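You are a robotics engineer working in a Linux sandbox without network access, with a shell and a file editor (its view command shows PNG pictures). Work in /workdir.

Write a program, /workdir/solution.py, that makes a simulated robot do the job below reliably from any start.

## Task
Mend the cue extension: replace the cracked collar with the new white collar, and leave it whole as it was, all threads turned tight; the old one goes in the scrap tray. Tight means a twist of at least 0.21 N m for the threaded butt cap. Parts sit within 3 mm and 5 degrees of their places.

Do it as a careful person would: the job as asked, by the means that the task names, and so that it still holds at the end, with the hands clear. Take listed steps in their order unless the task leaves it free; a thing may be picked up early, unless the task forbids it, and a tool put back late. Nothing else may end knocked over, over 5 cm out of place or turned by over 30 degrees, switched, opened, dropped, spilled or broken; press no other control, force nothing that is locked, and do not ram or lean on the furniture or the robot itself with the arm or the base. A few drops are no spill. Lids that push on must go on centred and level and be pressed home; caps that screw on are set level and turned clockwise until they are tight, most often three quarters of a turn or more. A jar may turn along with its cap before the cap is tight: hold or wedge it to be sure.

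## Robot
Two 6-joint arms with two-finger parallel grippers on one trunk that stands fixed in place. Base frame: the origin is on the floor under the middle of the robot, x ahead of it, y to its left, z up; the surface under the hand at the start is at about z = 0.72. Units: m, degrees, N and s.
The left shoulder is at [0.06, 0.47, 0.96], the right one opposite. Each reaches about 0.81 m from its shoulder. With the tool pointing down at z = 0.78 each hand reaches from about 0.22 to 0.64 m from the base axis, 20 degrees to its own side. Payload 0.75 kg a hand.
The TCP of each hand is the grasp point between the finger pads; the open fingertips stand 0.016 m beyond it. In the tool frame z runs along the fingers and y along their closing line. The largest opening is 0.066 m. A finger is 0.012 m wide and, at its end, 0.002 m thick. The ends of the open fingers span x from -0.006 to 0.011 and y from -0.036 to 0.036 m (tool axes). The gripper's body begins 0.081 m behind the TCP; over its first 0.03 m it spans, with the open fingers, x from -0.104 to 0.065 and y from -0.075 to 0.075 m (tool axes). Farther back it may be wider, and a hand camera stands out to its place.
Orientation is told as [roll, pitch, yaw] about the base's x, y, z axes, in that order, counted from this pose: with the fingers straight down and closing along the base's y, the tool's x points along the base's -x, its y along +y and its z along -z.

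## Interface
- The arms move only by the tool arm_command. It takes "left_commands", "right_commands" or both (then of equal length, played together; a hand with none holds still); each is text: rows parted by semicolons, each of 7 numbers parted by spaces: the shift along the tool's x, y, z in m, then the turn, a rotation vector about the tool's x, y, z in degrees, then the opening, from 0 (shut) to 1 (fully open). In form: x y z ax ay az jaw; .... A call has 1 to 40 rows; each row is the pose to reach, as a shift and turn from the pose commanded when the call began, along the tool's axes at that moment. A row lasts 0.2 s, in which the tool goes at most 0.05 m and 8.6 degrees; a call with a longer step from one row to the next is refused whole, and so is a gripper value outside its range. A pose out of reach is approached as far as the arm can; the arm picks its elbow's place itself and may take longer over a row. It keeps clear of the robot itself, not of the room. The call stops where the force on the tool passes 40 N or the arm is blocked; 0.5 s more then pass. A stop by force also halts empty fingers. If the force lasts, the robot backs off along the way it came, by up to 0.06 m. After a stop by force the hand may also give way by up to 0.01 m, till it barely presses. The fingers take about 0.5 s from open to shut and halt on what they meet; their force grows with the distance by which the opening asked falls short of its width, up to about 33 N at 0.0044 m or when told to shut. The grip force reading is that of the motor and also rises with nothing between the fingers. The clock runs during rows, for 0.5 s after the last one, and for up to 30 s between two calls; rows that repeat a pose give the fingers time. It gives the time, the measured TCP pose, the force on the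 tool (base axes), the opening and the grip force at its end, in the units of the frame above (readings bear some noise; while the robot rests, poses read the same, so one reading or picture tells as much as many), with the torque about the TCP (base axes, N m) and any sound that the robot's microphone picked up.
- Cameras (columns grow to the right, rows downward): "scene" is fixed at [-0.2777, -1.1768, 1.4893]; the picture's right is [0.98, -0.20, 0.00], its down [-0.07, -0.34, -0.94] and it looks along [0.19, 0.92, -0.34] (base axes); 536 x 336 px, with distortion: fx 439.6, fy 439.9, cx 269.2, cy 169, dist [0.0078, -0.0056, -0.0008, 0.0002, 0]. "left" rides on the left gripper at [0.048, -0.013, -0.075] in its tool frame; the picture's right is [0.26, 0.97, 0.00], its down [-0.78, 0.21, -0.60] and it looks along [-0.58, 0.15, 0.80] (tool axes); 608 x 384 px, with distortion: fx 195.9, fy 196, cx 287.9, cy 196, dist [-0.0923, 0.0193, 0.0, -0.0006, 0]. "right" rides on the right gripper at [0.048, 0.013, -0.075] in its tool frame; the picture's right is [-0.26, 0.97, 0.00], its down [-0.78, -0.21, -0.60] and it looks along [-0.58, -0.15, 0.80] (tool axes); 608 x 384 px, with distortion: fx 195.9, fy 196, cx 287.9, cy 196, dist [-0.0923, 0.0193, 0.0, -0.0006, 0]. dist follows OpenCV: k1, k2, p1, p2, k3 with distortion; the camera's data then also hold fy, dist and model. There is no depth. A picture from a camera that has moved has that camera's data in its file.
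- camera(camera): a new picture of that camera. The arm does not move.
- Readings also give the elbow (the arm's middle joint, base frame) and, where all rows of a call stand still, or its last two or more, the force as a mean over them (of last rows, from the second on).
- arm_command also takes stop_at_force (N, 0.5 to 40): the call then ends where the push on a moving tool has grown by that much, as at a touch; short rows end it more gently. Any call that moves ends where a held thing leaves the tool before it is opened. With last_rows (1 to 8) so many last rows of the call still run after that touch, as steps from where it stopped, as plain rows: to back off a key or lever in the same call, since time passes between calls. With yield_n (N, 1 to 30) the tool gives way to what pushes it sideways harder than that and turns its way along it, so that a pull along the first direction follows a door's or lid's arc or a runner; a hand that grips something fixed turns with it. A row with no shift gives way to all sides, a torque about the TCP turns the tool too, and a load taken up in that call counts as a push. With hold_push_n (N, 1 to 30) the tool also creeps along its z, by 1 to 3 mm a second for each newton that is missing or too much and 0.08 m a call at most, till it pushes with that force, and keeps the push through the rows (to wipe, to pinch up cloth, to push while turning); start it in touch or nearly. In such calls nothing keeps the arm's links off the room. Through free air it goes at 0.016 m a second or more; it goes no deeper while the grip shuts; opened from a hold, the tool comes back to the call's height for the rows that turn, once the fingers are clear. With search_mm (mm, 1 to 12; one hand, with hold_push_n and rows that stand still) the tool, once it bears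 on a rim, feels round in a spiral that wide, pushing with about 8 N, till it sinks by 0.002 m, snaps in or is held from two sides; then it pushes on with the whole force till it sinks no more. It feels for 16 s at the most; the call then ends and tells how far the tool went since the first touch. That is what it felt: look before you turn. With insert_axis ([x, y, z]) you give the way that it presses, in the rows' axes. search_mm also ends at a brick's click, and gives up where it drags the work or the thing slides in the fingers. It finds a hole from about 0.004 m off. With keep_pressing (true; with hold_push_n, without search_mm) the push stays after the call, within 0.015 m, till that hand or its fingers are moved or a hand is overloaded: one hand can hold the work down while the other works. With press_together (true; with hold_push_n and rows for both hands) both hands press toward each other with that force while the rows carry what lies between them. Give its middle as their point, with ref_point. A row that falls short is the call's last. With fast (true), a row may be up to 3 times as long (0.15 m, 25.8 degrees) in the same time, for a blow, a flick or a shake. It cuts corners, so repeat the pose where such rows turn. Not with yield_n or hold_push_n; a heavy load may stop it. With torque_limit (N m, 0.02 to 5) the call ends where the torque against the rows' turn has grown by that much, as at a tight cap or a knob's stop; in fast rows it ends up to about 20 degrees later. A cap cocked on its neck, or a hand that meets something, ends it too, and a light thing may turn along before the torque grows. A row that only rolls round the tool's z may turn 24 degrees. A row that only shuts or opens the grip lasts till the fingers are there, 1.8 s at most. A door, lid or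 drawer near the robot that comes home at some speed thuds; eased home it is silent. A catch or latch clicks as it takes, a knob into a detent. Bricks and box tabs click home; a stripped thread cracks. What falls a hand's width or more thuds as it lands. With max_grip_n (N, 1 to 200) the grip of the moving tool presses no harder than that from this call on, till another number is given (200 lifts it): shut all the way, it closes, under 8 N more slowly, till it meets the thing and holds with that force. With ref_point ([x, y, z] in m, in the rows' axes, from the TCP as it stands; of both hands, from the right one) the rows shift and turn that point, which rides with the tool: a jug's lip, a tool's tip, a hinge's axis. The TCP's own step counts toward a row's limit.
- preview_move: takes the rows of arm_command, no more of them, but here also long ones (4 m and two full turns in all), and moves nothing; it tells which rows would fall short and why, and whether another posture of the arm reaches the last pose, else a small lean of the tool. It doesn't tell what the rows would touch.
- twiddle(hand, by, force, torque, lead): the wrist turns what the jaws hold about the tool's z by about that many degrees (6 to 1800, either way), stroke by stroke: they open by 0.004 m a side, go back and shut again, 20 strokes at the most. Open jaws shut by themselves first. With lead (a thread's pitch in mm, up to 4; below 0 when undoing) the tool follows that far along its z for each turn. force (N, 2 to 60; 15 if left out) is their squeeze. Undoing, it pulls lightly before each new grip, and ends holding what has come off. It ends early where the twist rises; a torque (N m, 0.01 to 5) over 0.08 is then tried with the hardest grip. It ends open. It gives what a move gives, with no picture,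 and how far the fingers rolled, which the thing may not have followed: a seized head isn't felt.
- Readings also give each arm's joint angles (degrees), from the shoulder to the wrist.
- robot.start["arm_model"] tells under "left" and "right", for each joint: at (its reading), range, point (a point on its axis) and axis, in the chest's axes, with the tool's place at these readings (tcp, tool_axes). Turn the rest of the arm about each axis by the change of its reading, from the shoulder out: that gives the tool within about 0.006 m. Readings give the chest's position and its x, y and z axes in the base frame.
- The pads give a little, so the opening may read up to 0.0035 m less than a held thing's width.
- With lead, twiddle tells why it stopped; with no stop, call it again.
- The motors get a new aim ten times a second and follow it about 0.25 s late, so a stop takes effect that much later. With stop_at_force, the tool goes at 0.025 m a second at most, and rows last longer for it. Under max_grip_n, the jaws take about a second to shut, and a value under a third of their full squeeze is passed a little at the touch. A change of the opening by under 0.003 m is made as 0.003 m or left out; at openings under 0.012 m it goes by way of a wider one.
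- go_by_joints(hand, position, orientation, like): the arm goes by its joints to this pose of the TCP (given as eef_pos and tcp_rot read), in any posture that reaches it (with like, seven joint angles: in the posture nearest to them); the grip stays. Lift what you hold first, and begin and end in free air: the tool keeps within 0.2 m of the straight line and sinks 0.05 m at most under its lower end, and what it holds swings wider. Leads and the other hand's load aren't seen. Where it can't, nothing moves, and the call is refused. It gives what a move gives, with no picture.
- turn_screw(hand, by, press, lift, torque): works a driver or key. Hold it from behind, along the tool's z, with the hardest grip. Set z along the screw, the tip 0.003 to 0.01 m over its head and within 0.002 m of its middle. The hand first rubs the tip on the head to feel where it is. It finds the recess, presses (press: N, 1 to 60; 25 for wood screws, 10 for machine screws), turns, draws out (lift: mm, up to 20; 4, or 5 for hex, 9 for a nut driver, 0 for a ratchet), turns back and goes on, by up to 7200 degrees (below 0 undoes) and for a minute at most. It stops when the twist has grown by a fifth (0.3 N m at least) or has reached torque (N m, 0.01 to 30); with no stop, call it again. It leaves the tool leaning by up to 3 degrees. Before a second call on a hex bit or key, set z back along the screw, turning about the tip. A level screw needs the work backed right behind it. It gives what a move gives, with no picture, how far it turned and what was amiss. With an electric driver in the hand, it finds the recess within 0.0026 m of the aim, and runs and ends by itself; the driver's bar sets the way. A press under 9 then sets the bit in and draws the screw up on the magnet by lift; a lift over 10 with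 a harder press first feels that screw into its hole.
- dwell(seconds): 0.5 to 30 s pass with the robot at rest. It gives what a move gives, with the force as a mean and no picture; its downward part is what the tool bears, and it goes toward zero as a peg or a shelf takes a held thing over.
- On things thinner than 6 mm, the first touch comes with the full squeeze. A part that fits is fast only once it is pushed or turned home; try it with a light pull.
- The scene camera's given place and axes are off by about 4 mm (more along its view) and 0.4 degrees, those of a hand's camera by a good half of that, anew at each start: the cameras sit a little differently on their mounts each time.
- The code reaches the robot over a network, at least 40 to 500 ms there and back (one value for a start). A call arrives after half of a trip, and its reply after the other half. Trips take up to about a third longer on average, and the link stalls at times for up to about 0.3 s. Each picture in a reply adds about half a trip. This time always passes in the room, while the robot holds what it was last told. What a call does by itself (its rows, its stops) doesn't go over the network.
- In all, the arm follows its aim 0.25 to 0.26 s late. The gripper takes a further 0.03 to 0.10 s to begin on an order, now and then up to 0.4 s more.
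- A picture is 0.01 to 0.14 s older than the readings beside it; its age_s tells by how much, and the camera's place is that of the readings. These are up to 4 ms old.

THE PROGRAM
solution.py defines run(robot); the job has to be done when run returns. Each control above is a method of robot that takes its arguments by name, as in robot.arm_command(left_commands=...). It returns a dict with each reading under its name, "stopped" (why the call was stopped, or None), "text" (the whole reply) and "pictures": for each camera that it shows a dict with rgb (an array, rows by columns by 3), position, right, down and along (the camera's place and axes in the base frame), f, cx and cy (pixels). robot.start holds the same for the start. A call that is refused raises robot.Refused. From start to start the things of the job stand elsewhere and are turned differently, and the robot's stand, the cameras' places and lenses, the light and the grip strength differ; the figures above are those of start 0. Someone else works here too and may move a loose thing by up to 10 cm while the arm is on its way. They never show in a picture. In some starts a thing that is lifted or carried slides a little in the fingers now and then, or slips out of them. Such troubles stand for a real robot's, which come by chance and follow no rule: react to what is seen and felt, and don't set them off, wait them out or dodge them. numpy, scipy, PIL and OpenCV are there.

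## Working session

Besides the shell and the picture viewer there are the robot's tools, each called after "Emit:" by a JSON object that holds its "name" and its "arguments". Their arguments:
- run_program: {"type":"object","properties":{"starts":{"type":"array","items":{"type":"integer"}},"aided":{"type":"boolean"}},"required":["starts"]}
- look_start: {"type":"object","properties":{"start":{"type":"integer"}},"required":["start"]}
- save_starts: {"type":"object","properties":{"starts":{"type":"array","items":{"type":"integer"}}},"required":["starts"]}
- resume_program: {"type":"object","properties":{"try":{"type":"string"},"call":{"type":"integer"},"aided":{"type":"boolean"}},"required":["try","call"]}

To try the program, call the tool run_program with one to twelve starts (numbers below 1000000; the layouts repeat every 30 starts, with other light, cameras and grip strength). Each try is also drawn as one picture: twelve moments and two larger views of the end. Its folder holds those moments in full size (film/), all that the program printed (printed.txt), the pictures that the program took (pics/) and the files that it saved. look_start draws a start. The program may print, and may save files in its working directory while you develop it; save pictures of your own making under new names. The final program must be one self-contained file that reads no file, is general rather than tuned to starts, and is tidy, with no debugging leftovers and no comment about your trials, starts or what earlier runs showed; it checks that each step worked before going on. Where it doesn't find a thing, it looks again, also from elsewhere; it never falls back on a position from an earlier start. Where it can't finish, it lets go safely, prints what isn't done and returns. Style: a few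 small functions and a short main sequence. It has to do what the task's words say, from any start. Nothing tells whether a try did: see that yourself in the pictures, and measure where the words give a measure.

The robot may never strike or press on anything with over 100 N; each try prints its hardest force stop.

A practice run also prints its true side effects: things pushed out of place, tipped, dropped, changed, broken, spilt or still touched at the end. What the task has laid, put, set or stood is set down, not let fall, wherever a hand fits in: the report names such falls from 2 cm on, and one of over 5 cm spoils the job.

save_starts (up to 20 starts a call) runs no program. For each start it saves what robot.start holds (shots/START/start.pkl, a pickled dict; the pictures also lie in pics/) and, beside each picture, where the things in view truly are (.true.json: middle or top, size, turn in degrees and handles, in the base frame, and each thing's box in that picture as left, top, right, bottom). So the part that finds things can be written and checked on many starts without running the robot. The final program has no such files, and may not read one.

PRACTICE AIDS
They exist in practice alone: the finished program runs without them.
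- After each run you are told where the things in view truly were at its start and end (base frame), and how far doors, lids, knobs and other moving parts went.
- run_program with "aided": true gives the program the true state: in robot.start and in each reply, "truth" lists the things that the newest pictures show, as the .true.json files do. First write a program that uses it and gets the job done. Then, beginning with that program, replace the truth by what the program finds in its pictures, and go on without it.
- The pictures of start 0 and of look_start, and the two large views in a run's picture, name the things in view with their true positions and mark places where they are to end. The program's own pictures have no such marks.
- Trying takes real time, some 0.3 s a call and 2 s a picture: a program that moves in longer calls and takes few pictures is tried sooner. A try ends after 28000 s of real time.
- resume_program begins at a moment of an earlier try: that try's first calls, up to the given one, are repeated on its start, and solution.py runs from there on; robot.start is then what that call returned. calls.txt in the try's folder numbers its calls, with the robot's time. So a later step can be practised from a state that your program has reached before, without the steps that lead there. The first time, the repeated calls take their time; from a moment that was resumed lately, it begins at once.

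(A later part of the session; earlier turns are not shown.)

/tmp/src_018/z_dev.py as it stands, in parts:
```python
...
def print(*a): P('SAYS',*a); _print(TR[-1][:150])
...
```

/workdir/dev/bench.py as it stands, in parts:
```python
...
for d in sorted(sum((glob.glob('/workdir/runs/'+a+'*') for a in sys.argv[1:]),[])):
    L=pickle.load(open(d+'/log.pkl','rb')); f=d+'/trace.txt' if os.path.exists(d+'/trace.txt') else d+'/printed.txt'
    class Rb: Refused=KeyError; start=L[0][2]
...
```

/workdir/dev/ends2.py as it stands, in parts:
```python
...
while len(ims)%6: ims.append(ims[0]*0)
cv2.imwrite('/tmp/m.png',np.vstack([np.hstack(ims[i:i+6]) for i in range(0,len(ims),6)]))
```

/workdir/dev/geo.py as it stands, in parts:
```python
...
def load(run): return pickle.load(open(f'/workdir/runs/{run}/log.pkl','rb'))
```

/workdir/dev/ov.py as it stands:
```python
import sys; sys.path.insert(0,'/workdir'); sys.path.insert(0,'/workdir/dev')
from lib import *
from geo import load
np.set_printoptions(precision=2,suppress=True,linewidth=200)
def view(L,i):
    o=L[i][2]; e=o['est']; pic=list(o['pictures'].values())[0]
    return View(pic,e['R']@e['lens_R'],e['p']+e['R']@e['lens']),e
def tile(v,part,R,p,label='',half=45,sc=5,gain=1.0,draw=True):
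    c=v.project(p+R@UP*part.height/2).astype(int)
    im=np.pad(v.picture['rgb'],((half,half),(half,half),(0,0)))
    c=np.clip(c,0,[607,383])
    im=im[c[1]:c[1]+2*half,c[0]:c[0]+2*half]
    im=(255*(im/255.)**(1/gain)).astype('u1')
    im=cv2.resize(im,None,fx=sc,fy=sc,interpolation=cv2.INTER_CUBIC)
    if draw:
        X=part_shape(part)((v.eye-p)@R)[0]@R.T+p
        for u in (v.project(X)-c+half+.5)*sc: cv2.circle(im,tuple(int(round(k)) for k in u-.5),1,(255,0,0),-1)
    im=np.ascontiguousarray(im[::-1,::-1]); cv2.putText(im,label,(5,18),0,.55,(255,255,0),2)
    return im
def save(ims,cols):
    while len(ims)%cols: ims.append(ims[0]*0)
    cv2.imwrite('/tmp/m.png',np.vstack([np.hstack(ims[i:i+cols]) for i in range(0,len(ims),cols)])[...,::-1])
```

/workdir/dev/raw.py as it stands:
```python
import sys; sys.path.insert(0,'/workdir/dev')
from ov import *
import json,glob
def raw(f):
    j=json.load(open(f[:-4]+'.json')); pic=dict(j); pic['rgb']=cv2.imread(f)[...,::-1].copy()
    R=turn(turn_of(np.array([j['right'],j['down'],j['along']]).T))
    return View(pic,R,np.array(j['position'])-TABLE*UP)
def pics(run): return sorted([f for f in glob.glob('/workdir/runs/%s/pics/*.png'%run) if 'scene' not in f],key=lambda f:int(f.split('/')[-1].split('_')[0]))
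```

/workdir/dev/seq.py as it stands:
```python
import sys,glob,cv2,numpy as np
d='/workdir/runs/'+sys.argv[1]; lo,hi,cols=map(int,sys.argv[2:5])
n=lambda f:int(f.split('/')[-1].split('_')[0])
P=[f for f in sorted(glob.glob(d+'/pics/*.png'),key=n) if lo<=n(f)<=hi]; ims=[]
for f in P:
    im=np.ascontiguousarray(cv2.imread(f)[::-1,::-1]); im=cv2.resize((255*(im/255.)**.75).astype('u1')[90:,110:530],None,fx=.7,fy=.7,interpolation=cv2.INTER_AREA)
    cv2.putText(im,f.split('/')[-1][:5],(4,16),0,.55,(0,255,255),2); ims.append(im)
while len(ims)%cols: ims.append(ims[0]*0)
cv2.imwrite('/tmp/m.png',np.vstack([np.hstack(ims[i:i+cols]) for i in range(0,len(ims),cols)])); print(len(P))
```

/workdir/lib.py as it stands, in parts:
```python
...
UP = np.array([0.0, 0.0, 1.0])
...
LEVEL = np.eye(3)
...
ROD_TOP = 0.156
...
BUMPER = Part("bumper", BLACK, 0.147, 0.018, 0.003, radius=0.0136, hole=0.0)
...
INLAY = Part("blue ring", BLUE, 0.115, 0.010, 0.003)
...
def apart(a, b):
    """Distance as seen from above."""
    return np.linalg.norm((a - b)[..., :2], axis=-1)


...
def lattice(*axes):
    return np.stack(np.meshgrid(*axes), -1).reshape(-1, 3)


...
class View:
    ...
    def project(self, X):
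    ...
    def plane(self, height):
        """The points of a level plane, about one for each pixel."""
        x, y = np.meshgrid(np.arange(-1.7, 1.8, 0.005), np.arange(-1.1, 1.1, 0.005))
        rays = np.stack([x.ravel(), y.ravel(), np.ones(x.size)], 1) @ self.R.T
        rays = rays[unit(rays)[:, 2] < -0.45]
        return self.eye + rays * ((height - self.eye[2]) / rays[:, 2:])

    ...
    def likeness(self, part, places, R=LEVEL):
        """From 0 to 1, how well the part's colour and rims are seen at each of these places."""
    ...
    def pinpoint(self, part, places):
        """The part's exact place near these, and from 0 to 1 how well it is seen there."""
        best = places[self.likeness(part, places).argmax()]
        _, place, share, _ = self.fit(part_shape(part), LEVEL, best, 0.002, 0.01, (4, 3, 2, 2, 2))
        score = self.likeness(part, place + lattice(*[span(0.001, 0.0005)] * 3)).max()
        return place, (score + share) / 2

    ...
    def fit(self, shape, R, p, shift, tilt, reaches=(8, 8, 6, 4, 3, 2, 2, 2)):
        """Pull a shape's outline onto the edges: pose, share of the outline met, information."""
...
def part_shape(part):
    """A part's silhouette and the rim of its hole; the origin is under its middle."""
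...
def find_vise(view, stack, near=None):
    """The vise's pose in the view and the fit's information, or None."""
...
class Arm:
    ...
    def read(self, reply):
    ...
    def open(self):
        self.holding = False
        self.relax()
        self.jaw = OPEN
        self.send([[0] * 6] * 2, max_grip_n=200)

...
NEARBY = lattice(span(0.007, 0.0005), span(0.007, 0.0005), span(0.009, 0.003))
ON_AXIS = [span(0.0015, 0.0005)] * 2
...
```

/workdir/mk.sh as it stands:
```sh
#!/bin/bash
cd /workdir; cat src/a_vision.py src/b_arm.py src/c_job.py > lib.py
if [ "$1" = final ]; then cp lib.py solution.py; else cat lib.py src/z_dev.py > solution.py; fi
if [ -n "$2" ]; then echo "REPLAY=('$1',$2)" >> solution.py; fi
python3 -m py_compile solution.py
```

Emit:
{"name": "run_program", "arguments": {"starts": [3189,3095], "aided": true}}

```text
start 3189: the program ran to its end; ended at 1024 s after 551 calls; force stops 0; side effects: none; picture: runs/021_start3189/film.png
truly, at the start (base frame, m): white collar middle [0.318, 0.177, 0.729], turned -174.0 degrees; silver trim ring middle [0.465, 0.11, 0.788], turned -90.0 degrees; red wooden sleeve middle [0.465, 0.11, 0.807], turned -90.0 degrees; brass balance weight middle [0.465, 0.11, 0.828], turned -90.0 degrees; blue inlay ring middle [0.465, 0.11, 0.84], turned -90.0 degrees; threaded butt cap middle [0.465, 0.11, 0.855], turned -90.0 degrees; push-on bumper middle [0.465, 0.11, 0.876], turned -90.0 degrees; cracked collar middle [0.465, 0.11, 0.774], turned -90.0 degrees; scrap tray top [0.505, -0.05, 0.724], turned -90.0 degrees; orange scrap tray middle [0.505, -0.05, 0.732], turned -90.0 degrees
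truly, at the end (base frame, m): brass balance weight middle [0.465, 0.11, 0.828], turned -87.0 degrees; blue inlay ring middle [0.465, 0.11, 0.84], turned -92.0 degrees; threaded butt cap middle [0.465, 0.11, 0.855], turned -111.0 degrees; push-on bumper middle [0.465, 0.11, 0.876], turned -89.0 degrees; cracked collar middle [0.509, -0.049, 0.733], turned -125.0 degrees; scrap tray top [0.505, -0.05, 0.724], turned -90.0 degrees; red tape gun middle [0.414, 0.515, 0.749], turned 0.0 degrees
truly, parts that move: brown carton right wall turns from 90 (shut) to 0 (open) degrees: 2 at the start, 2 to 2 on the way, 2 at the end; brown carton right top flap turns from 90 (shut) to 0 (open) degrees: -0 at the start, -0 to -0 on the way, -0 at the end
#550 SAYS The cue extension is mended.

start 3095: the program ran to its end; ended at 892 s after 564 calls; force stops 0; side effects: none; picture: runs/021_start3095/film.png
truly, at the start (base frame, m): white collar middle [0.409, 0.183, 0.729], turned -56.0 degrees; silver trim ring middle [0.415, 0.06, 0.788], turned -90.0 degrees; red wooden sleeve middle [0.415, 0.06, 0.807], turned -90.0 degrees; brass balance weight middle [0.415, 0.06, 0.828], turned -90.0 degrees; blue inlay ring middle [0.415, 0.06, 0.84], turned -90.0 degrees; threaded butt cap middle [0.415, 0.06, 0.855], turned -90.0 degrees; push-on bumper middle [0.415, 0.06, 0.876], turned -90.0 degrees; cracked collar middle [0.415, 0.06, 0.774], turned -90.0 degrees; scrap tray top [0.455, -0.1, 0.724], turned -90.0 degrees; orange scrap tray middle [0.455, -0.1, 0.732], turned -90.0 degrees; red tape gun middle [0.364, 0.465, 0.749], turned 0.0 degrees; cue extension leaflet middle [0.709, 0.188, 0.853], turned -81.0 degrees
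truly, at the end (base frame, m): threaded butt cap middle [0.415, 0.06, 0.855], turned -136.0 degrees; push-on bumper middle [0.415, 0.06, 0.876], turned -95.0 degrees; cracked collar middle [0.46, -0.095, 0.733], turned -172.0 degrees; scrap tray top [0.455, -0.1, 0.724], turned -90.0 degrees; red tape gun middle [0.364, 0.465, 0.749], turned 0.0 degrees; orange scrap tray middle [0.455, -0.1, 0.732], turned -90.0 degrees
truly, parts that move: brown carton back wall turns from 90 (shut) to 0 (open) degrees: 178 at the start, 178 to 178 on the way, 178 at the end; brown carton back top flap turns from 90 (shut) to 0 (open) degrees: 0 at the start, 0 to 0 on the way, 0 at the end; brown carton right top flap turns from 90 (shut) to 0 (open) degrees: -0 at the start, -0 to -0 on the way, -0 at the end
#563 SAYS The cue extension is mended.
```

```bash
cd /workdir; grep -A60 "PUT_ON bumper" runs/021_start3189/trace.txt | cut -c1-130 | tail -42; cat > /tmp/z.py <<'E'
import sys; sys.path.insert(0,'/workdir/dev')
from raw import *
ims=[]
for run,rod,ns in (('020_start3189',(.465,.11),(602,606,615,617,636,638,640,658,660,675)),('020_start3063',(.465,.16),(549,551,566))):
  for n in ns:
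    f='/workdir/runs/%s/pics/%d_left.png'%(run,n); v=raw(f); c=v.project(np.r_[rod,.15])
    M=cv2.getRotationMatrix2D(tuple(map(float,c)),180,2.4); M[:,2]+=[110,150]-c
    im=cv2.warpAffine((255*(cv2.imread(f)/255.)**.6).astype('u1'),M,(220,300),flags=cv2.INTER_CUBIC)
    cv2.putText(im,'%s %d'%(run[-4:],n),(5,22),0,.7,(0,255,255),2); ims.append(im)
while len(ims)%7: ims.append(ims[0]*0)
cv2.imwrite('/tmp/m.png',np.vstack([np.hstack(ims[i:i+7]) for i in range(0,len(ims),7)]))
E
python3 /tmp/z.py
```

```text
#505 PUT_ON bumper
#507  spot [350.33  58.11   1.29] 1.00 1.00  TRUE [349.  59.   0.] t0
#510  measure [349.46  60.51   0.18] 1.00 1.00  TRUE [349.  59.   0.] t0
#512  measure [349.4   60.93   0.14] 1.00 1.00  TRUE [349.  59.   0.] t0
#514   settle x2 [-0.18  1.04 -0.82]
#515   shut 0.026
#515  grasped [ 3.23 -0.   18.32] q [55. 42. 90. -0. 37.  1.]
#517  hold [ 2.47  0.16 21.05] lean 10.0 0.82 at [350.91  60.01  29.71]  TRUE [350.  59.  31.] t0
#517 slide_on left lean 10.0
#520  hold [ 2.35  0.23 21.33] lean 10.0 0.80 at [468.14 112.13 176.29]  TRUE [467. 111. 178.] t0
#523   settle x3 [-0.06 -0.12 -1.1 ]
#524  hold [ 3.19 -0.23 19.76] lean 10.0 0.85 at [465.5  111.3  163.86]  TRUE [465. 110. 164.] t0
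#525   settle x1 [-0.31  0.29  0.75]
#526   press z 168.0 [-0.28  0.27 -0.02] F 3.5
#527   press z 168.0 [-0.28  0.28  1.99] F 6.2
#529 PUT_ON bumper
#532  spot [465.43 111.8  148.67] 0.99 0.93  TRUE [465. 110. 149.] t0
#532 press_home left lean 10.0
#535   shut 0.0
#536   settle x1 [ 0.19 -0.23 -0.67]
#538   bear [467.44 110.17 180.73] [8.0, -6.9, 2.6]
#538   press z 180.7 [-1.9   1.61 -5.27] F 2.6
#539   bear [467.71 110.33 180.13] [3.6, -3.7, 14.2]
#540   bear [467.4  110.42 180.25] [9.1, -8.7, 10.6]
#541   HEARD snap
#541   bear [468.   110.63 179.24] [9.7, -7.3, 23.6]
#544 PUT_ON bumper
#546  spot [465.68 111.57 147.3 ] 1.00 0.93  TRUE [465. 110. 147.] t0
#546 SCRAP cracked collar
#548  spot [509.25 -45.22   3.86] 0.98 0.80  TRUE [509. -49.   4.] t0
#550  tray [512. -52.   0.] 6.0
#550 SAYS The cue extension is mended.
```

View /tmp/m.png

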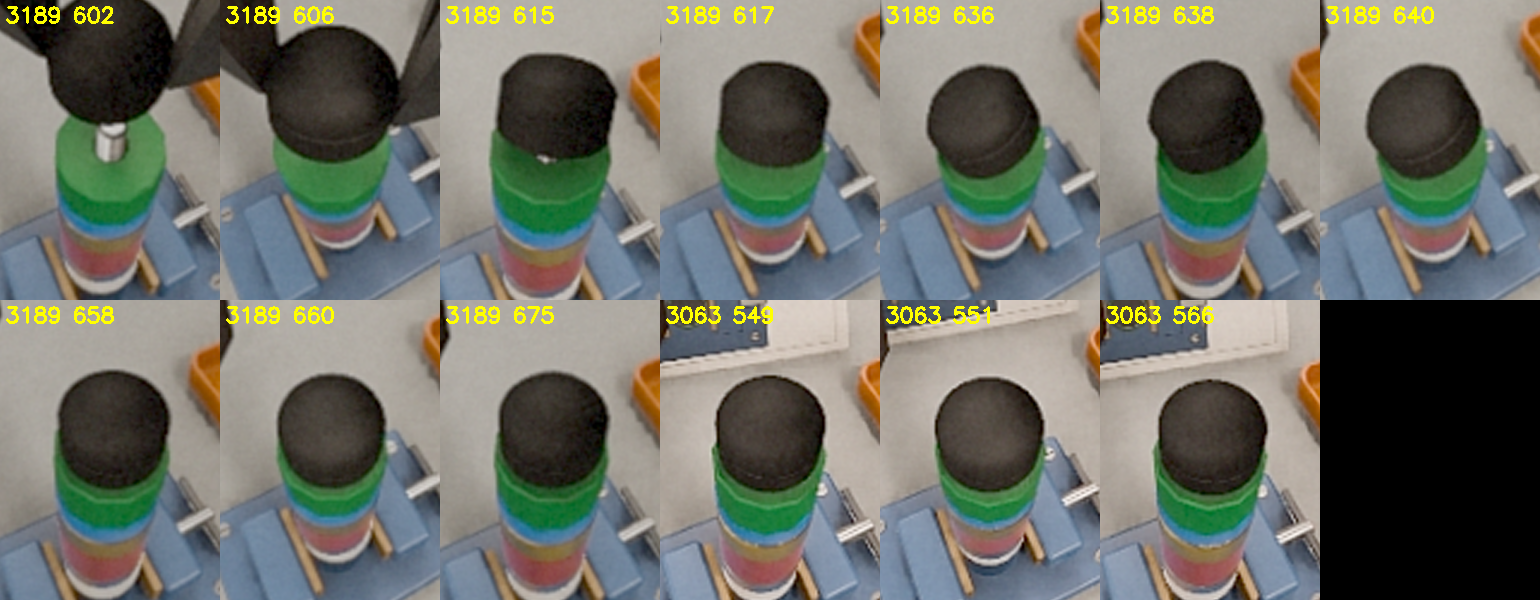

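```bash
cd /workdir; sed -n 538,565p runs/020_start3189/calls.txt | awk '{printf "%s:%s%s ",$1,$2,substr($4,1,1)}'; echo; for r in runs/01[678]*; do awk '/PUT_ON bumper/{f=1} f&&/slide_on/{g=1} g&&/hold|press z|settle|search|STOP|spot/{print} /press_home/{if(g)exit}' $r/trace.txt | tail -6 | sed -E 's/#[0-9]+ +//' | tr -s ' ' | tr '\n' '|' | cut -c1-290; echo; done | sed -E 's/settle (x[0-9]+)/\1/g; s/press z//g' | head -30
```

```text
538:989.1a 539:989.6c 540:991.4a 541:994.6a 542:996.6a 543:997.1c 544:999.5a 545:1001.7a 546:1002.2c 547:1004.8a 548:1006.2a 549:1007.6a 550:1008.1c 551:1009.8a 552:1011.8a 553:1013.7a 554:1015.1a 555:1017.4a 556:1018.8a 557:1021.3a 558:1021.8c 559:1024.1a 560:1024.5c 561:1026.3a 562:1027.6a 563:1029.0a 564:1030.4a 565:1031.8a 
x3 [-0.42 0.13 -0.89]|hold [ 5.19 -0.19 20.31] lean 10.0 0.85 at [512.24 129.88 165.13] TRUE [515. 110. 166.] t0|x2 [ 0.33 -0.22 1.42]| 169.7 [-0.32 0.03 0.76] F 4.9| 169.7 [-0.13 -0.19 2.75] F 1.0|spot [512.69 129.67 148.57] 1.00 0.97 TRUE [515. 110. 149.] t0|

x7 [ 0.05 -0.09 0.59]|hold [ 4.8 -0.2 21.23] lean 10.0 0.85 at [464.64 64.43 166.6 ] TRUE [464. 60. 168.] t0|x5 [ 0.27 -0.01 0.19]| 174.3 [ 1.37 -0.38 4.6 ] F 9.1| 169.7 [ 0.42 -0.04 1.99] F 4.5|spot [465.33 64.12 148.99] 0.99 0.93 TRUE [465. 60. 149.] t0|

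x5 [ 0.06 0.15 -0.46]|hold [ 1.94 -0.11 17.45] lean 10.0 0.85 at [428.02 75.77 164.91] TRUE [415. 60. 166.] t0|x2 [-0.21 0.18 -1.26]| 166.8 [ 0.07 -0.21 1.24] F 4.0| 166.0 [ 0.1 -0.23 2.44] F 4.0|spot [428.29 75.55 148.6 ] 0.99 1.00 TRUE [415. 60. 149.] t0|

x2 [ 0.35 -0.26 -0.58]|hold [ 3.97 0.12 19.21] lean 10.0 0.75 at [422.36 -27.91 164.51] TRUE [415. -40. 165.] t0|x7 [-0.19 0.06 0.9 ]| 169.4 [-0.3 -0.56 1.83] F 3.7| 168.2 [-0.17 -0.1 2.61] F 2.5|spot [421.48 -28.28 149.24] 1.00 0.97 TRUE [415. -40. 149.] t0|

x1 [-0.23 0.43 -1.01]|hold [ 1.44 0.12 16.97] lean 10.0 0.75 at [427.62 -45.5 164.31] TRUE [415. -40. 165.] t0|x2 [-0.46 0.34 -1.68]| 165.2 [-0.21 0.08 0.23] F 5.8| 165.2 [0.09 0.37 2.2 ] F 2.1|spot [427.96 -45.32 148.61] 1.00 0.97 TRUE [415. -40. 149.] t0|

x1 [ 0.06 -0.05 1.31]|hold [ 3.27 0.06 19.86] lean 10.0 0.88 at [425.33 68.48 166.15] TRUE [414. 60. 168.] t0|x1 [ 0.35 -0.53 0.39]| 168.7 [-0. 0.29 0.57] F 3.7| 167.5 [0.27 0.02 1.35] F 5.0|spot [425.81 68.34 147.34] 0.99 0.93 TRUE [415. 60. 149.] t0|

x6 [-0.94 0.04 1.1 ]|hold [ 3.29 -0.12 19.25] lean 10.0 0.93 at [465.28 162.83 166.65] TRUE [464. 160. 167.] t0|x1 [ 0.36 -0.32 2.03]| 167.9 [0.11 0.06 0.39] F 6.5| 167.4 [ 0.37 -0.13 1.89] F 8.8|spot [466.43 162.97 148.72] 0.99 0.95 TRUE [465. 160. 149.] t0|

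x2 [-0.19 -0.14 -0.99]|hold [ 7.18 -0.33 21.39] lean 10.0 0.85 at [405.79 38.12 164.21] TRUE [415. 60. 164.] t1|x2 [ 0.6 -0.19 -0.77]| 170.3 [ 0.34 -0.56 -0.04] F 9.9| 170.6 [ 0.19 -0.34 2.24] F 2.4|spot [405.6 38.68 149.11] 1.00 0.95 TRUE [415. 60. 149.] t0|

hold [ 3.87 -0.15 19.11] lean 10.0 0.93 at [461.4 178.51 165.25] TRUE [465. 161. 166.] t0|x5 [-0.8 0.64 -0.68]| 173.3 [ 0.08 -0.69 5.85] F 7.0|STOP stopped in row 3 (left hand): it sank and bears again, or is held from two sides; the commanded pose is now th ['the left tool w

x2 [-0.24 0.27 -0.7 ]|hold [ 4.07 -0.18 20.31] lean 10.0 0.85 at [408.44 69.73 164.61] TRUE [415. 60. 165.] t0|x4 [-0.71 -0.05 -0.22]| 169.4 [-1.1 0.32 0.73] F 6.2| 169.4 [-0.82 0.08 2.66] F 5.9|spot [408.6 69.69 149.52] 0.99 0.95 TRUE [415. 60. 149.] t0|

x2 [ 0.49 -0.14 0.12]|hold [ 6.86 -0.09 21.55] lean 10.0 0.90 at [463.73 112. 165.98] TRUE [464. 110. 167.] t0|x2 [-0.51 0.1 -1.36]| 171.8 [0.31 0.16 1.34] F 3.0| 170.5 [0.63 0.05 2.05] F 8.1|spot [464.2 111.97 147.87] 0.98 0.93 TRUE [465. 110. 149.] t0|

hold [ 3.19 0.17 20.07] lean 10.0 0.85 at [465.87 108.19 166.78] TRUE [464. 110. 168.] t1|x2 [-0.18 -0.52 -1.05]| 173.5 [ 1.02 -0.93 5.15] F 10.0|STOP stopped in row 3 (left hand): it sank and bears again, or is held from two sides; the commanded pose is now th ['the left too

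x4 [-0.48 0.32 -0.19]|hold [ 7.43 0.11 20.1 ] lean 10.0 0.85 at [459.38 107.32 165.01] TRUE [464. 110. 167.] t0|x3 [0.39 0.33 2.01]| 170.6 [ 0.23 -0.13 1.51] F 3.7| 168.4 [ 0.71 -0.24 1.3 ] F 5.0|spot [459.92 107.51 147.76] 0.98 0.88 TRUE [465. 110. 149.] t0|

hold [ 3.38 0.08 18.18] lean 10.0 0.88 at [469.09 96.35 165.82] TRUE [464. 111. 166.] t0|x1 [-0.23 -0.16 0.01]| 172.7 [ 0.25 -0.76 6.16] F 10.3|STOP stopped in row 3 (left hand): it sank and bears again, or is held from two sides; the commanded pose is now th ['the left tool 

x3 [ 0.71 -0.53 0.95]|hold [ 4.79 -0.2 17.57] lean 10.0 0.88 at [478.32 109.85 166.24] TRUE [465. 109. 166.] t0|x1 [-0.14 -0.19 1.16]| 167.1 [-0.54 0.16 0.97] F 3.4| 166.2 [ 0.06 -0.13 2.07] F 6.0|spot [478.16 110.38 148.68] 0.99 1.00 TRUE [465. 110. 149.] t0|
```

```bash
cd /workdir; cat > /tmp/z2.py <<'E'
import sys; sys.path.insert(0,'/workdir/dev')
from raw import *
import pickle,re
def tilt(v,place):
    best=None
    R,p,share,_=v.fit(part_shape(BUMPER),LEVEL,place,0.002,15,(6,5,4,3,2,2,2))
    return np.degrees(np.arccos(R[2,2])),share
run='020_start3189'; vise=None
for n in (615,617,636,638,640,658,660,675):
    v=raw('/workdir/runs/%s/pics/%d_left.png'%(run,n))
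    R,p,_=find_vise(v,set()); v.eye=(v.eye-p)@R; v.R=R.T@v.R
    hs=np.arange(BUMPER.seat-.003,ROD_TOP+.002,.001); pl=lattice(*ON_AXIS,hs)
    place,q=v.pinpoint(BUMPER,pl); print(n,(place*1e3).round(1),'q %.2f'%q,'tilt %.1f share %.2f'%tilt(v,place))
Q=[]
for d in sorted(glob.glob('/workdir/runs/01[678]*')+glob.glob('/workdir/runs/021*')):
    T=open(d+'/trace.txt').read(); T=T[T.index('PUT_ON bumper'):]; L=None
    for m in re.finditer(r'#(\d+)  spot \[(.*?)\] (\S+) (\S+)  TRUE \[(.*?)\] t(\d+)',T):
        pl=np.array(m[2].split(),float)/1e3
        if pl[2]>.14:
            L=L or pickle.load(open(d+'/log.pkl','rb')); v,e=view(L,int(m[1]))
            Q.append(((float(m[3])+float(m[4]))/2,*tilt(v,pl),int(m[6]),pl[2]*1e3))
print(len(Q)); print(np.percentile(Q,[0,5,50,95,100],axis=0))
E
python3 /tmp/z2.py
```

```text
615 [  1.   -0.7 150.7] q 0.68 tilt 31.9 share 1.00
617 [ -1.4   0.2 162.6] q 0.78 tilt 9.3 share 0.42
636 [  2.7  -0.6 149.1] q 0.88 tilt 13.4 share 0.90
638 [  2.5   1.  148.8] q 0.85 tilt 18.9 share 0.88
640 [  2.6  -0.5 148.9] q 0.91 tilt 14.5 share 0.93
658 [ -0.7   2.  147.2] q 0.96 tilt 8.2 share 0.95
660 [  0.4  -2.2 147.2] q 0.97 tilt 4.8 share 0.97
675 [ -0.2   0.7 147.1] q 0.97 tilt 10.6 share 0.68
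60
[[  0.81   6.3    0.68   0.   145.45]
 [  0.93   7.24   0.9    0.   146.47]
 [  0.97   8.77   0.93   0.   147.93]
 [  0.99  10.29   0.97   0.   149.34]
 [  0.99  21.54   0.97  22.   149.52]]
```

```bash
cd /workdir; for r in runs/01[678]*; do if awk '/PUT_ON bumper/{f=1} f&&/spot/&&/ t[1-9][0-9]$/{k=1} END{exit !k}' $r/trace.txt; then echo $r; awk '/PUT_ON bumper/{f=1} f&&/slide_on/{g=1} g' $r/trace.txt | cut -c1-230; fi; done
```

```text
runs/017_start130
#495 slide_on left lean 10.0
#498  hold [ 2.56  0.4  21.28] lean 10.0 0.85 at [468.23 109.62 176.82]  TRUE [466. 112. 180.] t0
#499   settle x1 [-0.21 -0.32  1.81]
#500  hold [ 3.19  0.17 20.07] lean 10.0 0.85 at [465.87 108.19 166.78]  TRUE [464. 110. 168.] t1
#502   settle x2 [-0.18 -0.52 -1.05]
#503   press z 173.5 [ 1.02 -0.93  5.15] F 10.0
#504   STOP stopped in row 3 (left hand): it sank and bears again, or is held from two sides; the commanded pose is now th ['the left tool went since the first touch: [0.003, -0.0025, -0.0072]']
#505   press z 166.4 [ 3.47 -3.12  0.09] F -3.2
#507 PUT_ON bumper
#510  spot [468.2  107.15 148.63] 0.98 0.78  TRUE [467. 108. 151.] t21
#510 press_home left lean 10.0
#513   shut 0.0
#515   settle x2 [ 0.64  0.83 -0.9 ]
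#517   bear [468.99 106.79 184.71] [5.6, -5.7, 5.7]
#517   press z 184.7 [-0.55  0.8  -1.29] F 5.7
#518   bear [465.85 109.67 181.03] [-5.8, 5.3, 10.9]
#519   bear [465.49 110.01 181.16] [12.8, -11.3, 10.4]
#520   HEARD snap
#520   bear [465.85 110.04 179.68] [6.6, -5.8, 21.5]
#523 PUT_ON bumper
#525  spot [466.3  108.75 146.91] 0.99 0.93  TRUE [465. 110. 147.] t0
#525 SAYS The cue extension is mended.
runs/018_start178
#533 slide_on left lean 10.0
#536  hold [ 3.67  0.01 19.57] lean 10.0 0.85 at [415.11  60.7  171.93]  TRUE [415.  59. 174.] t0
#537   settle x1 [-0.35 -0.29 -0.54]
#538  hold [ 4.25 -0.16 18.3 ] lean 10.0 0.82 at [414.53  61.16 164.66]  TRUE [415.  59. 165.] t0
#539   settle x1 [-0.38 -0.5   1.66]
#540   press z 171.8 [ 0.98 -2.08  5.01] F 9.1
#541   STOP stopped in row 3 (left hand): it sank and bears again, or is held from two sides; the commanded pose is now th ['the left tool went since the first touch: [-0.0009, 0.0012, -0.0063]']
#542   press z 165.3 [ 0.25 -0.72  0.57] F 2.3
#543 PUT_ON bumper
#546  spot [416.43  59.73 148.95] 0.98 0.65  TRUE [417.  58. 151.] t22
#546 press_home left lean 10.0
#549   shut 0.0
#553   settle x4 [-0.82 -0.2  -1.38]
#555   bear [417.07  58.26 186.23] [2.3, -2.3, 3.4]
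#555   press z 186.2 [-0.93  0.25  0.23] F 3.4
#556   bear [414.89  61.78 181.93] [-7.9, 8.9, 8.0]
#557   bear [414.78  62.13 180.89] [-2.6, 2.3, 2.3]
#558   bear [414.99  61.99 180.61] [-4.6, 4.0, 18.0]
#559   HEARD snap
#559   bear [415.17  61.6  179.8 ] [-1.3, 1.4, 9.9]
#562 PUT_ON bumper
#564  spot [414.68  61.89 147.31] 0.99 0.93  TRUE [415.  60. 147.] t0
#564 SAYS The cue extension is mended.
```

```bash
cd /workdir; awk '/(TAKE_OFF|PUT_ON) blue/{f=1} /(TAKE_OFF|PUT_ON) (brass|butt)/{f=0} f' runs/021_start3095/trace.txt | cut -c1-140; python3 - <<'E'
import re
for r in ('020_start3095',):
    s=''.join(l.split()[3][0] for l in open('/workdir/runs/%s/calls.txt'%r))
    print([(m.start()+1,len(m[0])) for m in re.finditer('a{9,}',s)])
E
ls runs/020_start3095/pics | grep png | sort -n | cut -d_ -f1 | tr '\n' ' '
```

```text
#107 TAKE_OFF blue ring
#109  spot [411.3   48.88 114.7 ] 0.80 0.86  TRUE [415.  60. 115.] t0
#112  measure [411.68  48.29 113.3 ] 0.73 0.71  TRUE [415.  60. 115.] t0
#114  measure [411.12  48.92 114.56] 0.72 0.68  TRUE [415.  60. 115.] t0
#117   settle x3 [-1.11  0.4  -0.71]
#118   shut 0.0299
#118  grasped [ 3.63  0.   18.3 ] q [49. 36. 76.  2. 57.  0.]
#120  hold [ 3.03  0.17 19.38] lean 10.0 0.84 at [413.18  48.48 174.66]  TRUE [416.  60. 176.] t0
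#120 park left lean 10.0
#122  hold [ 3.01  0.2  19.36] lean 10.0 0.82 at [283.74  68.99 178.46]  TRUE [287.  84. 178.] t1
#126   press z 23.1 [ 0.33 -0.56  0.48] F 4.3
#127   press z 19.6 [ 0.57 -0.94  1.06] F 4.2
#128   press z 19.5 [ 1.49 -2.66  4.94] F 10.8
#130 TAKE_OFF blue ring
#133  spot [285.27  67.32  -2.66] 0.99 1.00  TRUE [289.  83.   0.] t0
#391 PUT_ON blue ring
#393  spot [285.63  66.59  -4.49] 0.98 0.98  TRUE [289.  83.   0.] t0
#396  measure [282.43  67.62   0.18] 0.97 0.86  TRUE [289.  83.   0.] t0
#398  measure [282.23  67.47   0.17] 0.95 0.91  TRUE [289.  83.   0.] t0
#399   settle x1 [ 0.1  -0.57  0.14]
#400   shut 0.0299
#400  grasped [ 4.87  0.   19.  ] q [ 60.  35. 105.   1.  28.   1.]
#402  hold [ 4.62  0.07 19.19] lean 10.0 0.89 at [282.42  69.05  29.81]  TRUE [288.  85.  30.] t0
#402 slide_on left lean 10.0
#405  hold [ 4.72  0.16 19.11] lean 10.0 0.88 at [411.58  48.19 172.47]  TRUE [415.  59. 174.] t1
#408   settle x3 [ 0.38 -0.09 -0.94]
#409  hold [ 4.61  0.19 19.24] lean 10.0 0.89 at [411.81  48.38 163.1 ]  TRUE [415.  59. 164.] t0
#411   settle x2 [ 0.11  0.47 -1.39]
#412   press z 166.6 [ 0.58  0.45 -1.11] F 3.0
#413   press z 137.9 [ 1.19 -0.63  4.15] F 10.5
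#415 PUT_ON blue ring
#418  spot [411.53  49.2  114.13] 0.81 0.84  TRUE [415.  60. 115.] t0
[(35, 9), (95, 11), (121, 10), (147, 10), (171, 11), (198, 11), (224, 10), (263, 10), (297, 9), (327, 9), (354, 10), (426, 9), (454, 10), (469, 9), (488, 9), (498, 9), (508, 12), (551, 17)]
000 000 000 005 008 009 010 012 015 017 020 022 025 027 030 033 039 041 053 056 061 072 082 092 103 112 115 129 131 134 136 142 144 157 159 162 165 171 173 186 188 191 193 198 200 213 216 219 221 227 230 243 245 247 250 253 256 258 270 272 276 277 279 281 284 288 290 296 299 300 312 314 317 320 322 329 332 336 347 349 352 354 360 364 368 378 380 384 386 391 394 396 408 410 413 415 419 422 425 435 437 440 442 445 448 451 454 457 459 464 467 471 482 484 487 489 493 496 500 512 516 527 537 547 558 572 575 577 580 582 586 589 592 601 603 621 623 625 
```

```bash
cd /workdir; python3 dev/seq.py 020_start3095 435 471 6
```

```text
13
```

View /tmp/m.png

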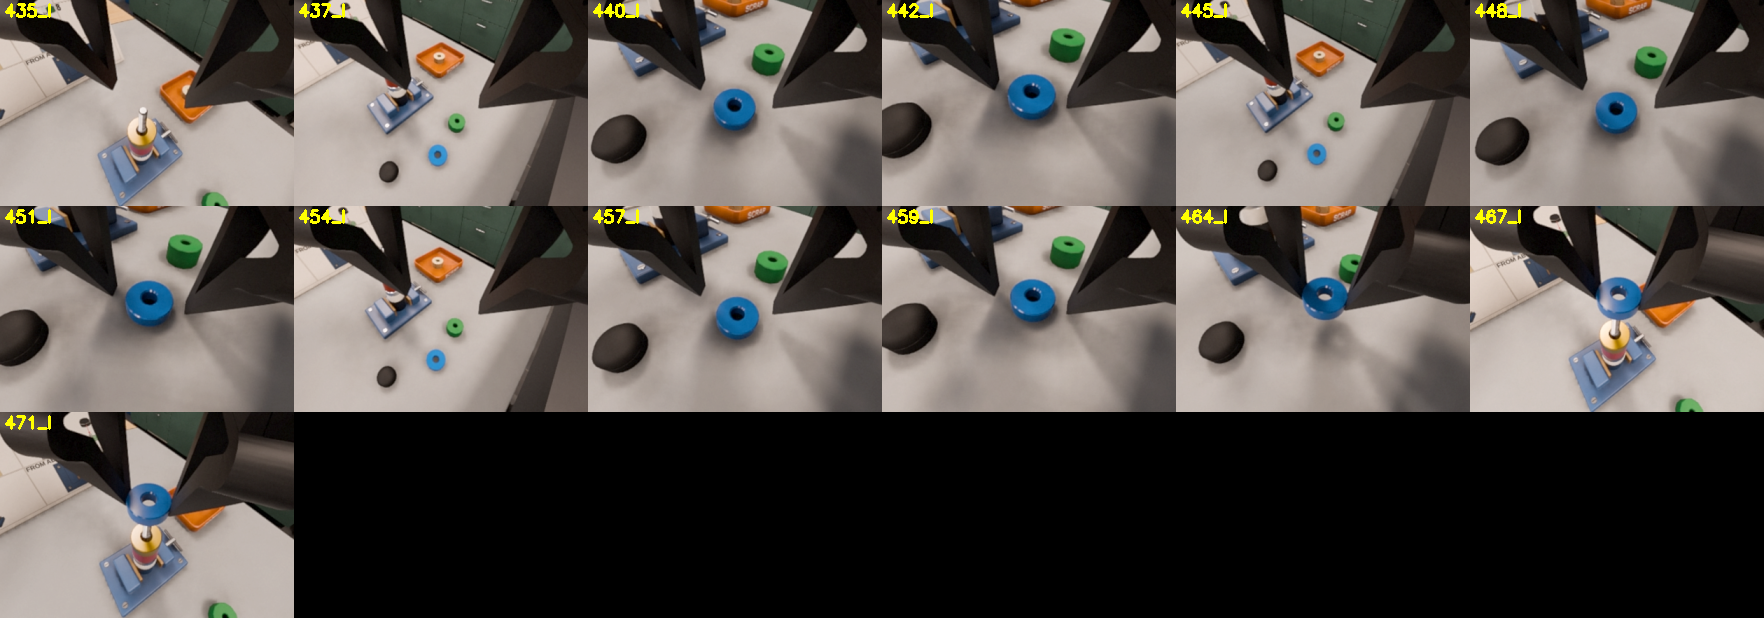

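```bash
cd /workdir; python3 - <<'E'
import glob,pickle,re,numpy as np
r='020_start3095'
cams=[int(l.split()[0]) for l in open('runs/%s/calls.txt'%r) if 'camera' in l]
P=sorted(int(f.split('/')[-1].split('_')[0]) for f in glob.glob('runs/%s/pics/*.png'%r))[3:]
print(len(cams),len(P),[(p,c) for p,c in zip(P,cams) if 436<p<466])
F=[]
for d in sorted(glob.glob('runs/01[678]*')+glob.glob('runs/021*')):
    L=pickle.load(open(d+'/log.pkl','rb'))
    for m in re.finditer(r'#(\d+)   settle x(\d+) \[(.*?)\]',open(d+'/trace.txt').read()):
        i,n=int(m[1]),int(m[2]); e=np.array(m[3].split(),float)
        side=next(list(L[k][1])[0].split('_')[0] for k in range(i,0,-1) if L[k][0]=='arm_command')
        f=[L[k][2][side+'_ft_force'][2] for k in range(i-n,i+1)]
        F+=f
        if f[-1]>14: print(d[-11:],i,n,e,f,'z %.3f'%L[i][2][side+'_eef_pos'][2])
print(len(F),np.percentile(F,[0,1,50,90,99,99.9,100]))
E
cp solution.py /tmp/dev_keep.py; cat > solution.py <<'E'
def run(robot):
    s = robot.start
    print({k: s[k] for k in s if k.startswith("left_")})
    print(robot.dwell(seconds=1)["left_ft_force"])
E
```

```text
135 135 [(437, 392), (440, 395), (442, 397), (445, 400), (448, 403), (451, 405), (454, 408), (457, 411), (459, 413), (464, 418)]Traceback (most recent call last):
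  File "<stdin>", line 12, in <module>
KeyError: 'left_ft_force'
```

```bash
cd /workdir; python3 - <<'E'
import glob,pickle,re,numpy as np
F=[]
for d in sorted(glob.glob('runs/01[678]*')+glob.glob('runs/021*')):
    L=pickle.load(open(d+'/log.pkl','rb'))
    for m in re.finditer(r'#(\d+)   settle x(\d+) \[(.*?)\]',open(d+'/trace.txt').read()):
        i,n=int(m[1]),int(m[2]); e=np.array(m[3].split(),float)
        j=next(k for k in range(i,0,-1) if L[k][0]=='arm_command'); side=list(L[j][1])[0].split('_')[0]
        f=[L[k][2][side+'_ft_force'][2] for k in range(min(i-n-1,j),i+1) if L[k][0]=='arm_command']
        F+=f
        if f[-1]>14: print(d[-11:],i,n,e,f,'z %.3f'%L[j][2][side+'_eef_pos'][2])
print(len(F),np.percentile(F,[0,1,50,90,99,99.9,100]))
E
```

```text
3870 [-8.8    -7.      0.      3.8     4.9     7.4131  9.1   ]
```

Emit:
{"name": "resume_program", "arguments": {"try": "020_start3095", "call": 396}}

```text
start 3095: the program ran to its end; ended at 577 s after 1 calls; force stops 0; side effects: none; picture: runs/022_start3095/film.png
truly, at the start (base frame, m): white collar middle [0.409, 0.183, 0.729], turned -56.0 degrees; silver trim ring middle [0.415, 0.06, 0.788], turned -90.0 degrees; red wooden sleeve middle [0.415, 0.06, 0.807], turned -90.0 degrees; brass balance weight middle [0.415, 0.06, 0.828], turned -90.0 degrees; blue inlay ring middle [0.415, 0.06, 0.84], turned -90.0 degrees; threaded butt cap middle [0.415, 0.06, 0.855], turned -90.0 degrees; push-on bumper middle [0.415, 0.06, 0.876], turned -90.0 degrees; cracked collar middle [0.415, 0.06, 0.774], turned -90.0 degrees; scrap tray top [0.455, -0.1, 0.724], turned -90.0 degrees; orange scrap tray middle [0.455, -0.1, 0.732], turned -90.0 degrees; red tape gun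 middle [0.364, 0.465, 0.749], turned 0.0 degrees; cue extension leaflet middle [0.709, 0.188, 0.853], turned -81.0 degrees
truly, at the end (base frame, m): white collar middle [0.415, 0.06, 0.774], turned -65.0 degrees; silver trim ring middle [0.415, 0.06, 0.788], turned -47.0 degrees; red wooden sleeve middle [0.415, 0.06, 0.807], turned -85.0 degrees; cracked collar middle [0.459, -0.099, 0.733], turned -139.0 degrees; scrap tray top [0.455, -0.1, 0.724], turned -90.0 degrees; orange scrap tray middle [0.455, -0.1, 0.732], turned -90.0 degrees; red tape gun middle [0.364, 0.465, 0.749], turned 0.0 degrees; cue extension leaflet middle [0.709, 0.188, 0.853], turned -81.0 degrees
truly, parts that move: brown carton right wall turns from 90 (shut) to 0 (open) degrees: 2 at the start, 2 to 2 on the way, 2 at the end; brown carton right top flap turns from 90 (shut) to 0 (open) degrees: -0 at the start, -0 to -0 on the way, -0 at the end; brown carton right bottom flap turns from 90 (shut) to 0 (open) degrees: -0 at the start, -0 to -0 on the way, -0 at the end; brown carton back wall turns from 90 (shut) to 0 (open) degrees: 178 at the start, 178 to 178 on the way, 178 at the end
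{'left_eef_pos': [0.2875, 0.0669, 0.742], 'left_tcp_rot': [-1.1, -11.4, -59.1], 'left_ft_force': [-8.8, 14.8, 20.8], 'left_wrist_torque': [0.31, 0.75, -0.26], 'left_gripper_width': 0.0528, 'left_gripper_force': 0.1, 'left_joint angles': [60.2, 36.8, 0.0, 102.4, 1.7, 29.5, -0.5], 'left_elbow': [0.1732, 0.273, 1.165]}
[-8.7, 18.2, 23.6]
```

```bash
cd /workdir; ./mk.sh final; cat > /tmp/z3.py <<'E'
import sys; sys.path.insert(0,'/workdir/dev')
from raw import *
ims=[]
for n in (437,440,442,445,448,451,454,457,459):
    v=raw('/workdir/runs/020_start3095/pics/%d_left.png'%n)
    pl=v.plane(.01)-.01*UP; pl=pl[apart(pl,np.array([.287,.07,0]))<.04]; b=pl[v.likeness(INLAY,pl).argmax()]
    r=[v.pinpoint(INLAY,b+dz*UP+NEARBY) for dz in (-.004,0,.004)]
    print(n,'eye',(v.eye*1e3).round(1),*['%s %.2f'%((p*1e3).round(1),q) for p,q in r])
    if v.eye[2]<.15:
        im=cv2.resize((255*(cv2.imread('/workdir/runs/020_start3095/pics/%d_left.png'%n)/255.)**.8).astype('u1')[::-1,::-1][130:300,220:420],None,fx=2.5,fy=2.5,interpolation=cv2.INTER_CUBIC); cv2.putText(im,str(n),(5,22),0,.7,(0,255,255),2); ims.append(im)
cv2.imwrite('/tmp/m.png',np.vstack([np.hstack(ims[0::2]),np.hstack(ims[1::2])]))
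E
python3 /tmp/z3.py; grep -h -A3 "PUT_ON" runs/01[678]*/trace.txt runs/021*/trace.txt | grep -c measure; python3 - <<'E'
import glob,re,numpy as np
D={}
for d in sorted(glob.glob('/workdir/runs/01[678]*')+glob.glob('/workdir/runs/021*')):
    T=open(d+'/trace.txt').read().split('\n'); name=''
    for a,b in zip(T,T[1:]):
        if re.search('PUT_ON|TAKE_OFF|SCRAP',a): name=a.split(None,2)[2]
        if ' measure ' in a and ' measure ' in b:
            pa,pb=[np.array(x.split('[')[1].split(']')[0].split(),float) for x in (a,b)]
            if pa[2]<20: D.setdefault(name,[]).append(pb-pa)
for k,v in D.items(): print(k,len(v),'dz',np.percentile(np.array(v)[:,2],[0,5,50,95,100]).round(1),'dxy max',np.linalg.norm(np.array(v)[:,:2],axis=1).max().round(1))
E
```

```text
437 eye [242.8 119.9 266.1] [281.5  61.7  -5.5] 0.98 [280.5  62.7  -0.3] 0.97 [280.3  63.    1.2] 0.97
440 eye [245.8 113.6 104.1] [286.4  63.1  -3.4] 0.76 [281.7  68.8   5.4] 0.89 [281.7  68.8   5.5] 0.89
442 eye [246.7 113.8  86.9] [281.6  69.2   5.6] 0.93 [281.6  69.2   5.5] 0.93 [281.6  69.2   5.5] 0.93
445 eye [240.5 117.4 264.1] [280.1  63.    1.3] 0.98 [280.2  62.9   0.6] 0.98 [280.   63.1   2. ] 0.99
448 eye [245.4 111.8 106.6] [281.1  68.5   5.4] 0.87 [281.1  68.5   5.3] 0.87 [281.   68.6   5.4] 0.87
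451 eye [247.2 113.8  86.4] [281.7  69.3   5.2] 0.95 [281.7  69.3   5.3] 0.95 [281.7  69.3   5.2] 0.95
454 eye [241.2 118.2 264.5] [280.2  62.9   0.9] 0.98 [280.6  62.4  -1. ] 0.99 [280.1  63.    1.5] 0.98
457 eye [247.9 113.2 103.6] [281.4  68.8   5.3] 0.90 [281.4  68.8   5.3] 0.90 [281.4  68.8   5.3] 0.90
459 eye [243.5 117.4  89. ] [281.6  69.1   5.4] 0.95 [281.7  69.    5.3] 0.93 [281.6  69.1   5.5] 0.95
421
cracked collar 18 dz [-1.7 -0.6  0.3  0.6  0.7] dxy max 1.2
white collar 34 dz [-2.2 -0.8 -0.2  0.2  0.4] dxy max 2.1
silver ring 30 dz [-2.6 -2.1 -0.1  0.6  2.1] dxy max 2.5
red sleeve 30 dz [-0.6 -0.3  0.   0.5  1. ] dxy max 0.8
brass weight 35 dz [-0.9 -0.4 -0.   0.5  0.6] dxy max 0.8
blue ring 30 dz [-0.7 -0.4  0.1  0.6  0.7] dxy max 0.7
butt cap 30 dz [-0.7 -0.6 -0.1  0.3  0.5] dxy max 1.0
bumper 31 dz [-1.1 -0.9 -0.2  0.3  0.4] dxy max 0.9
```

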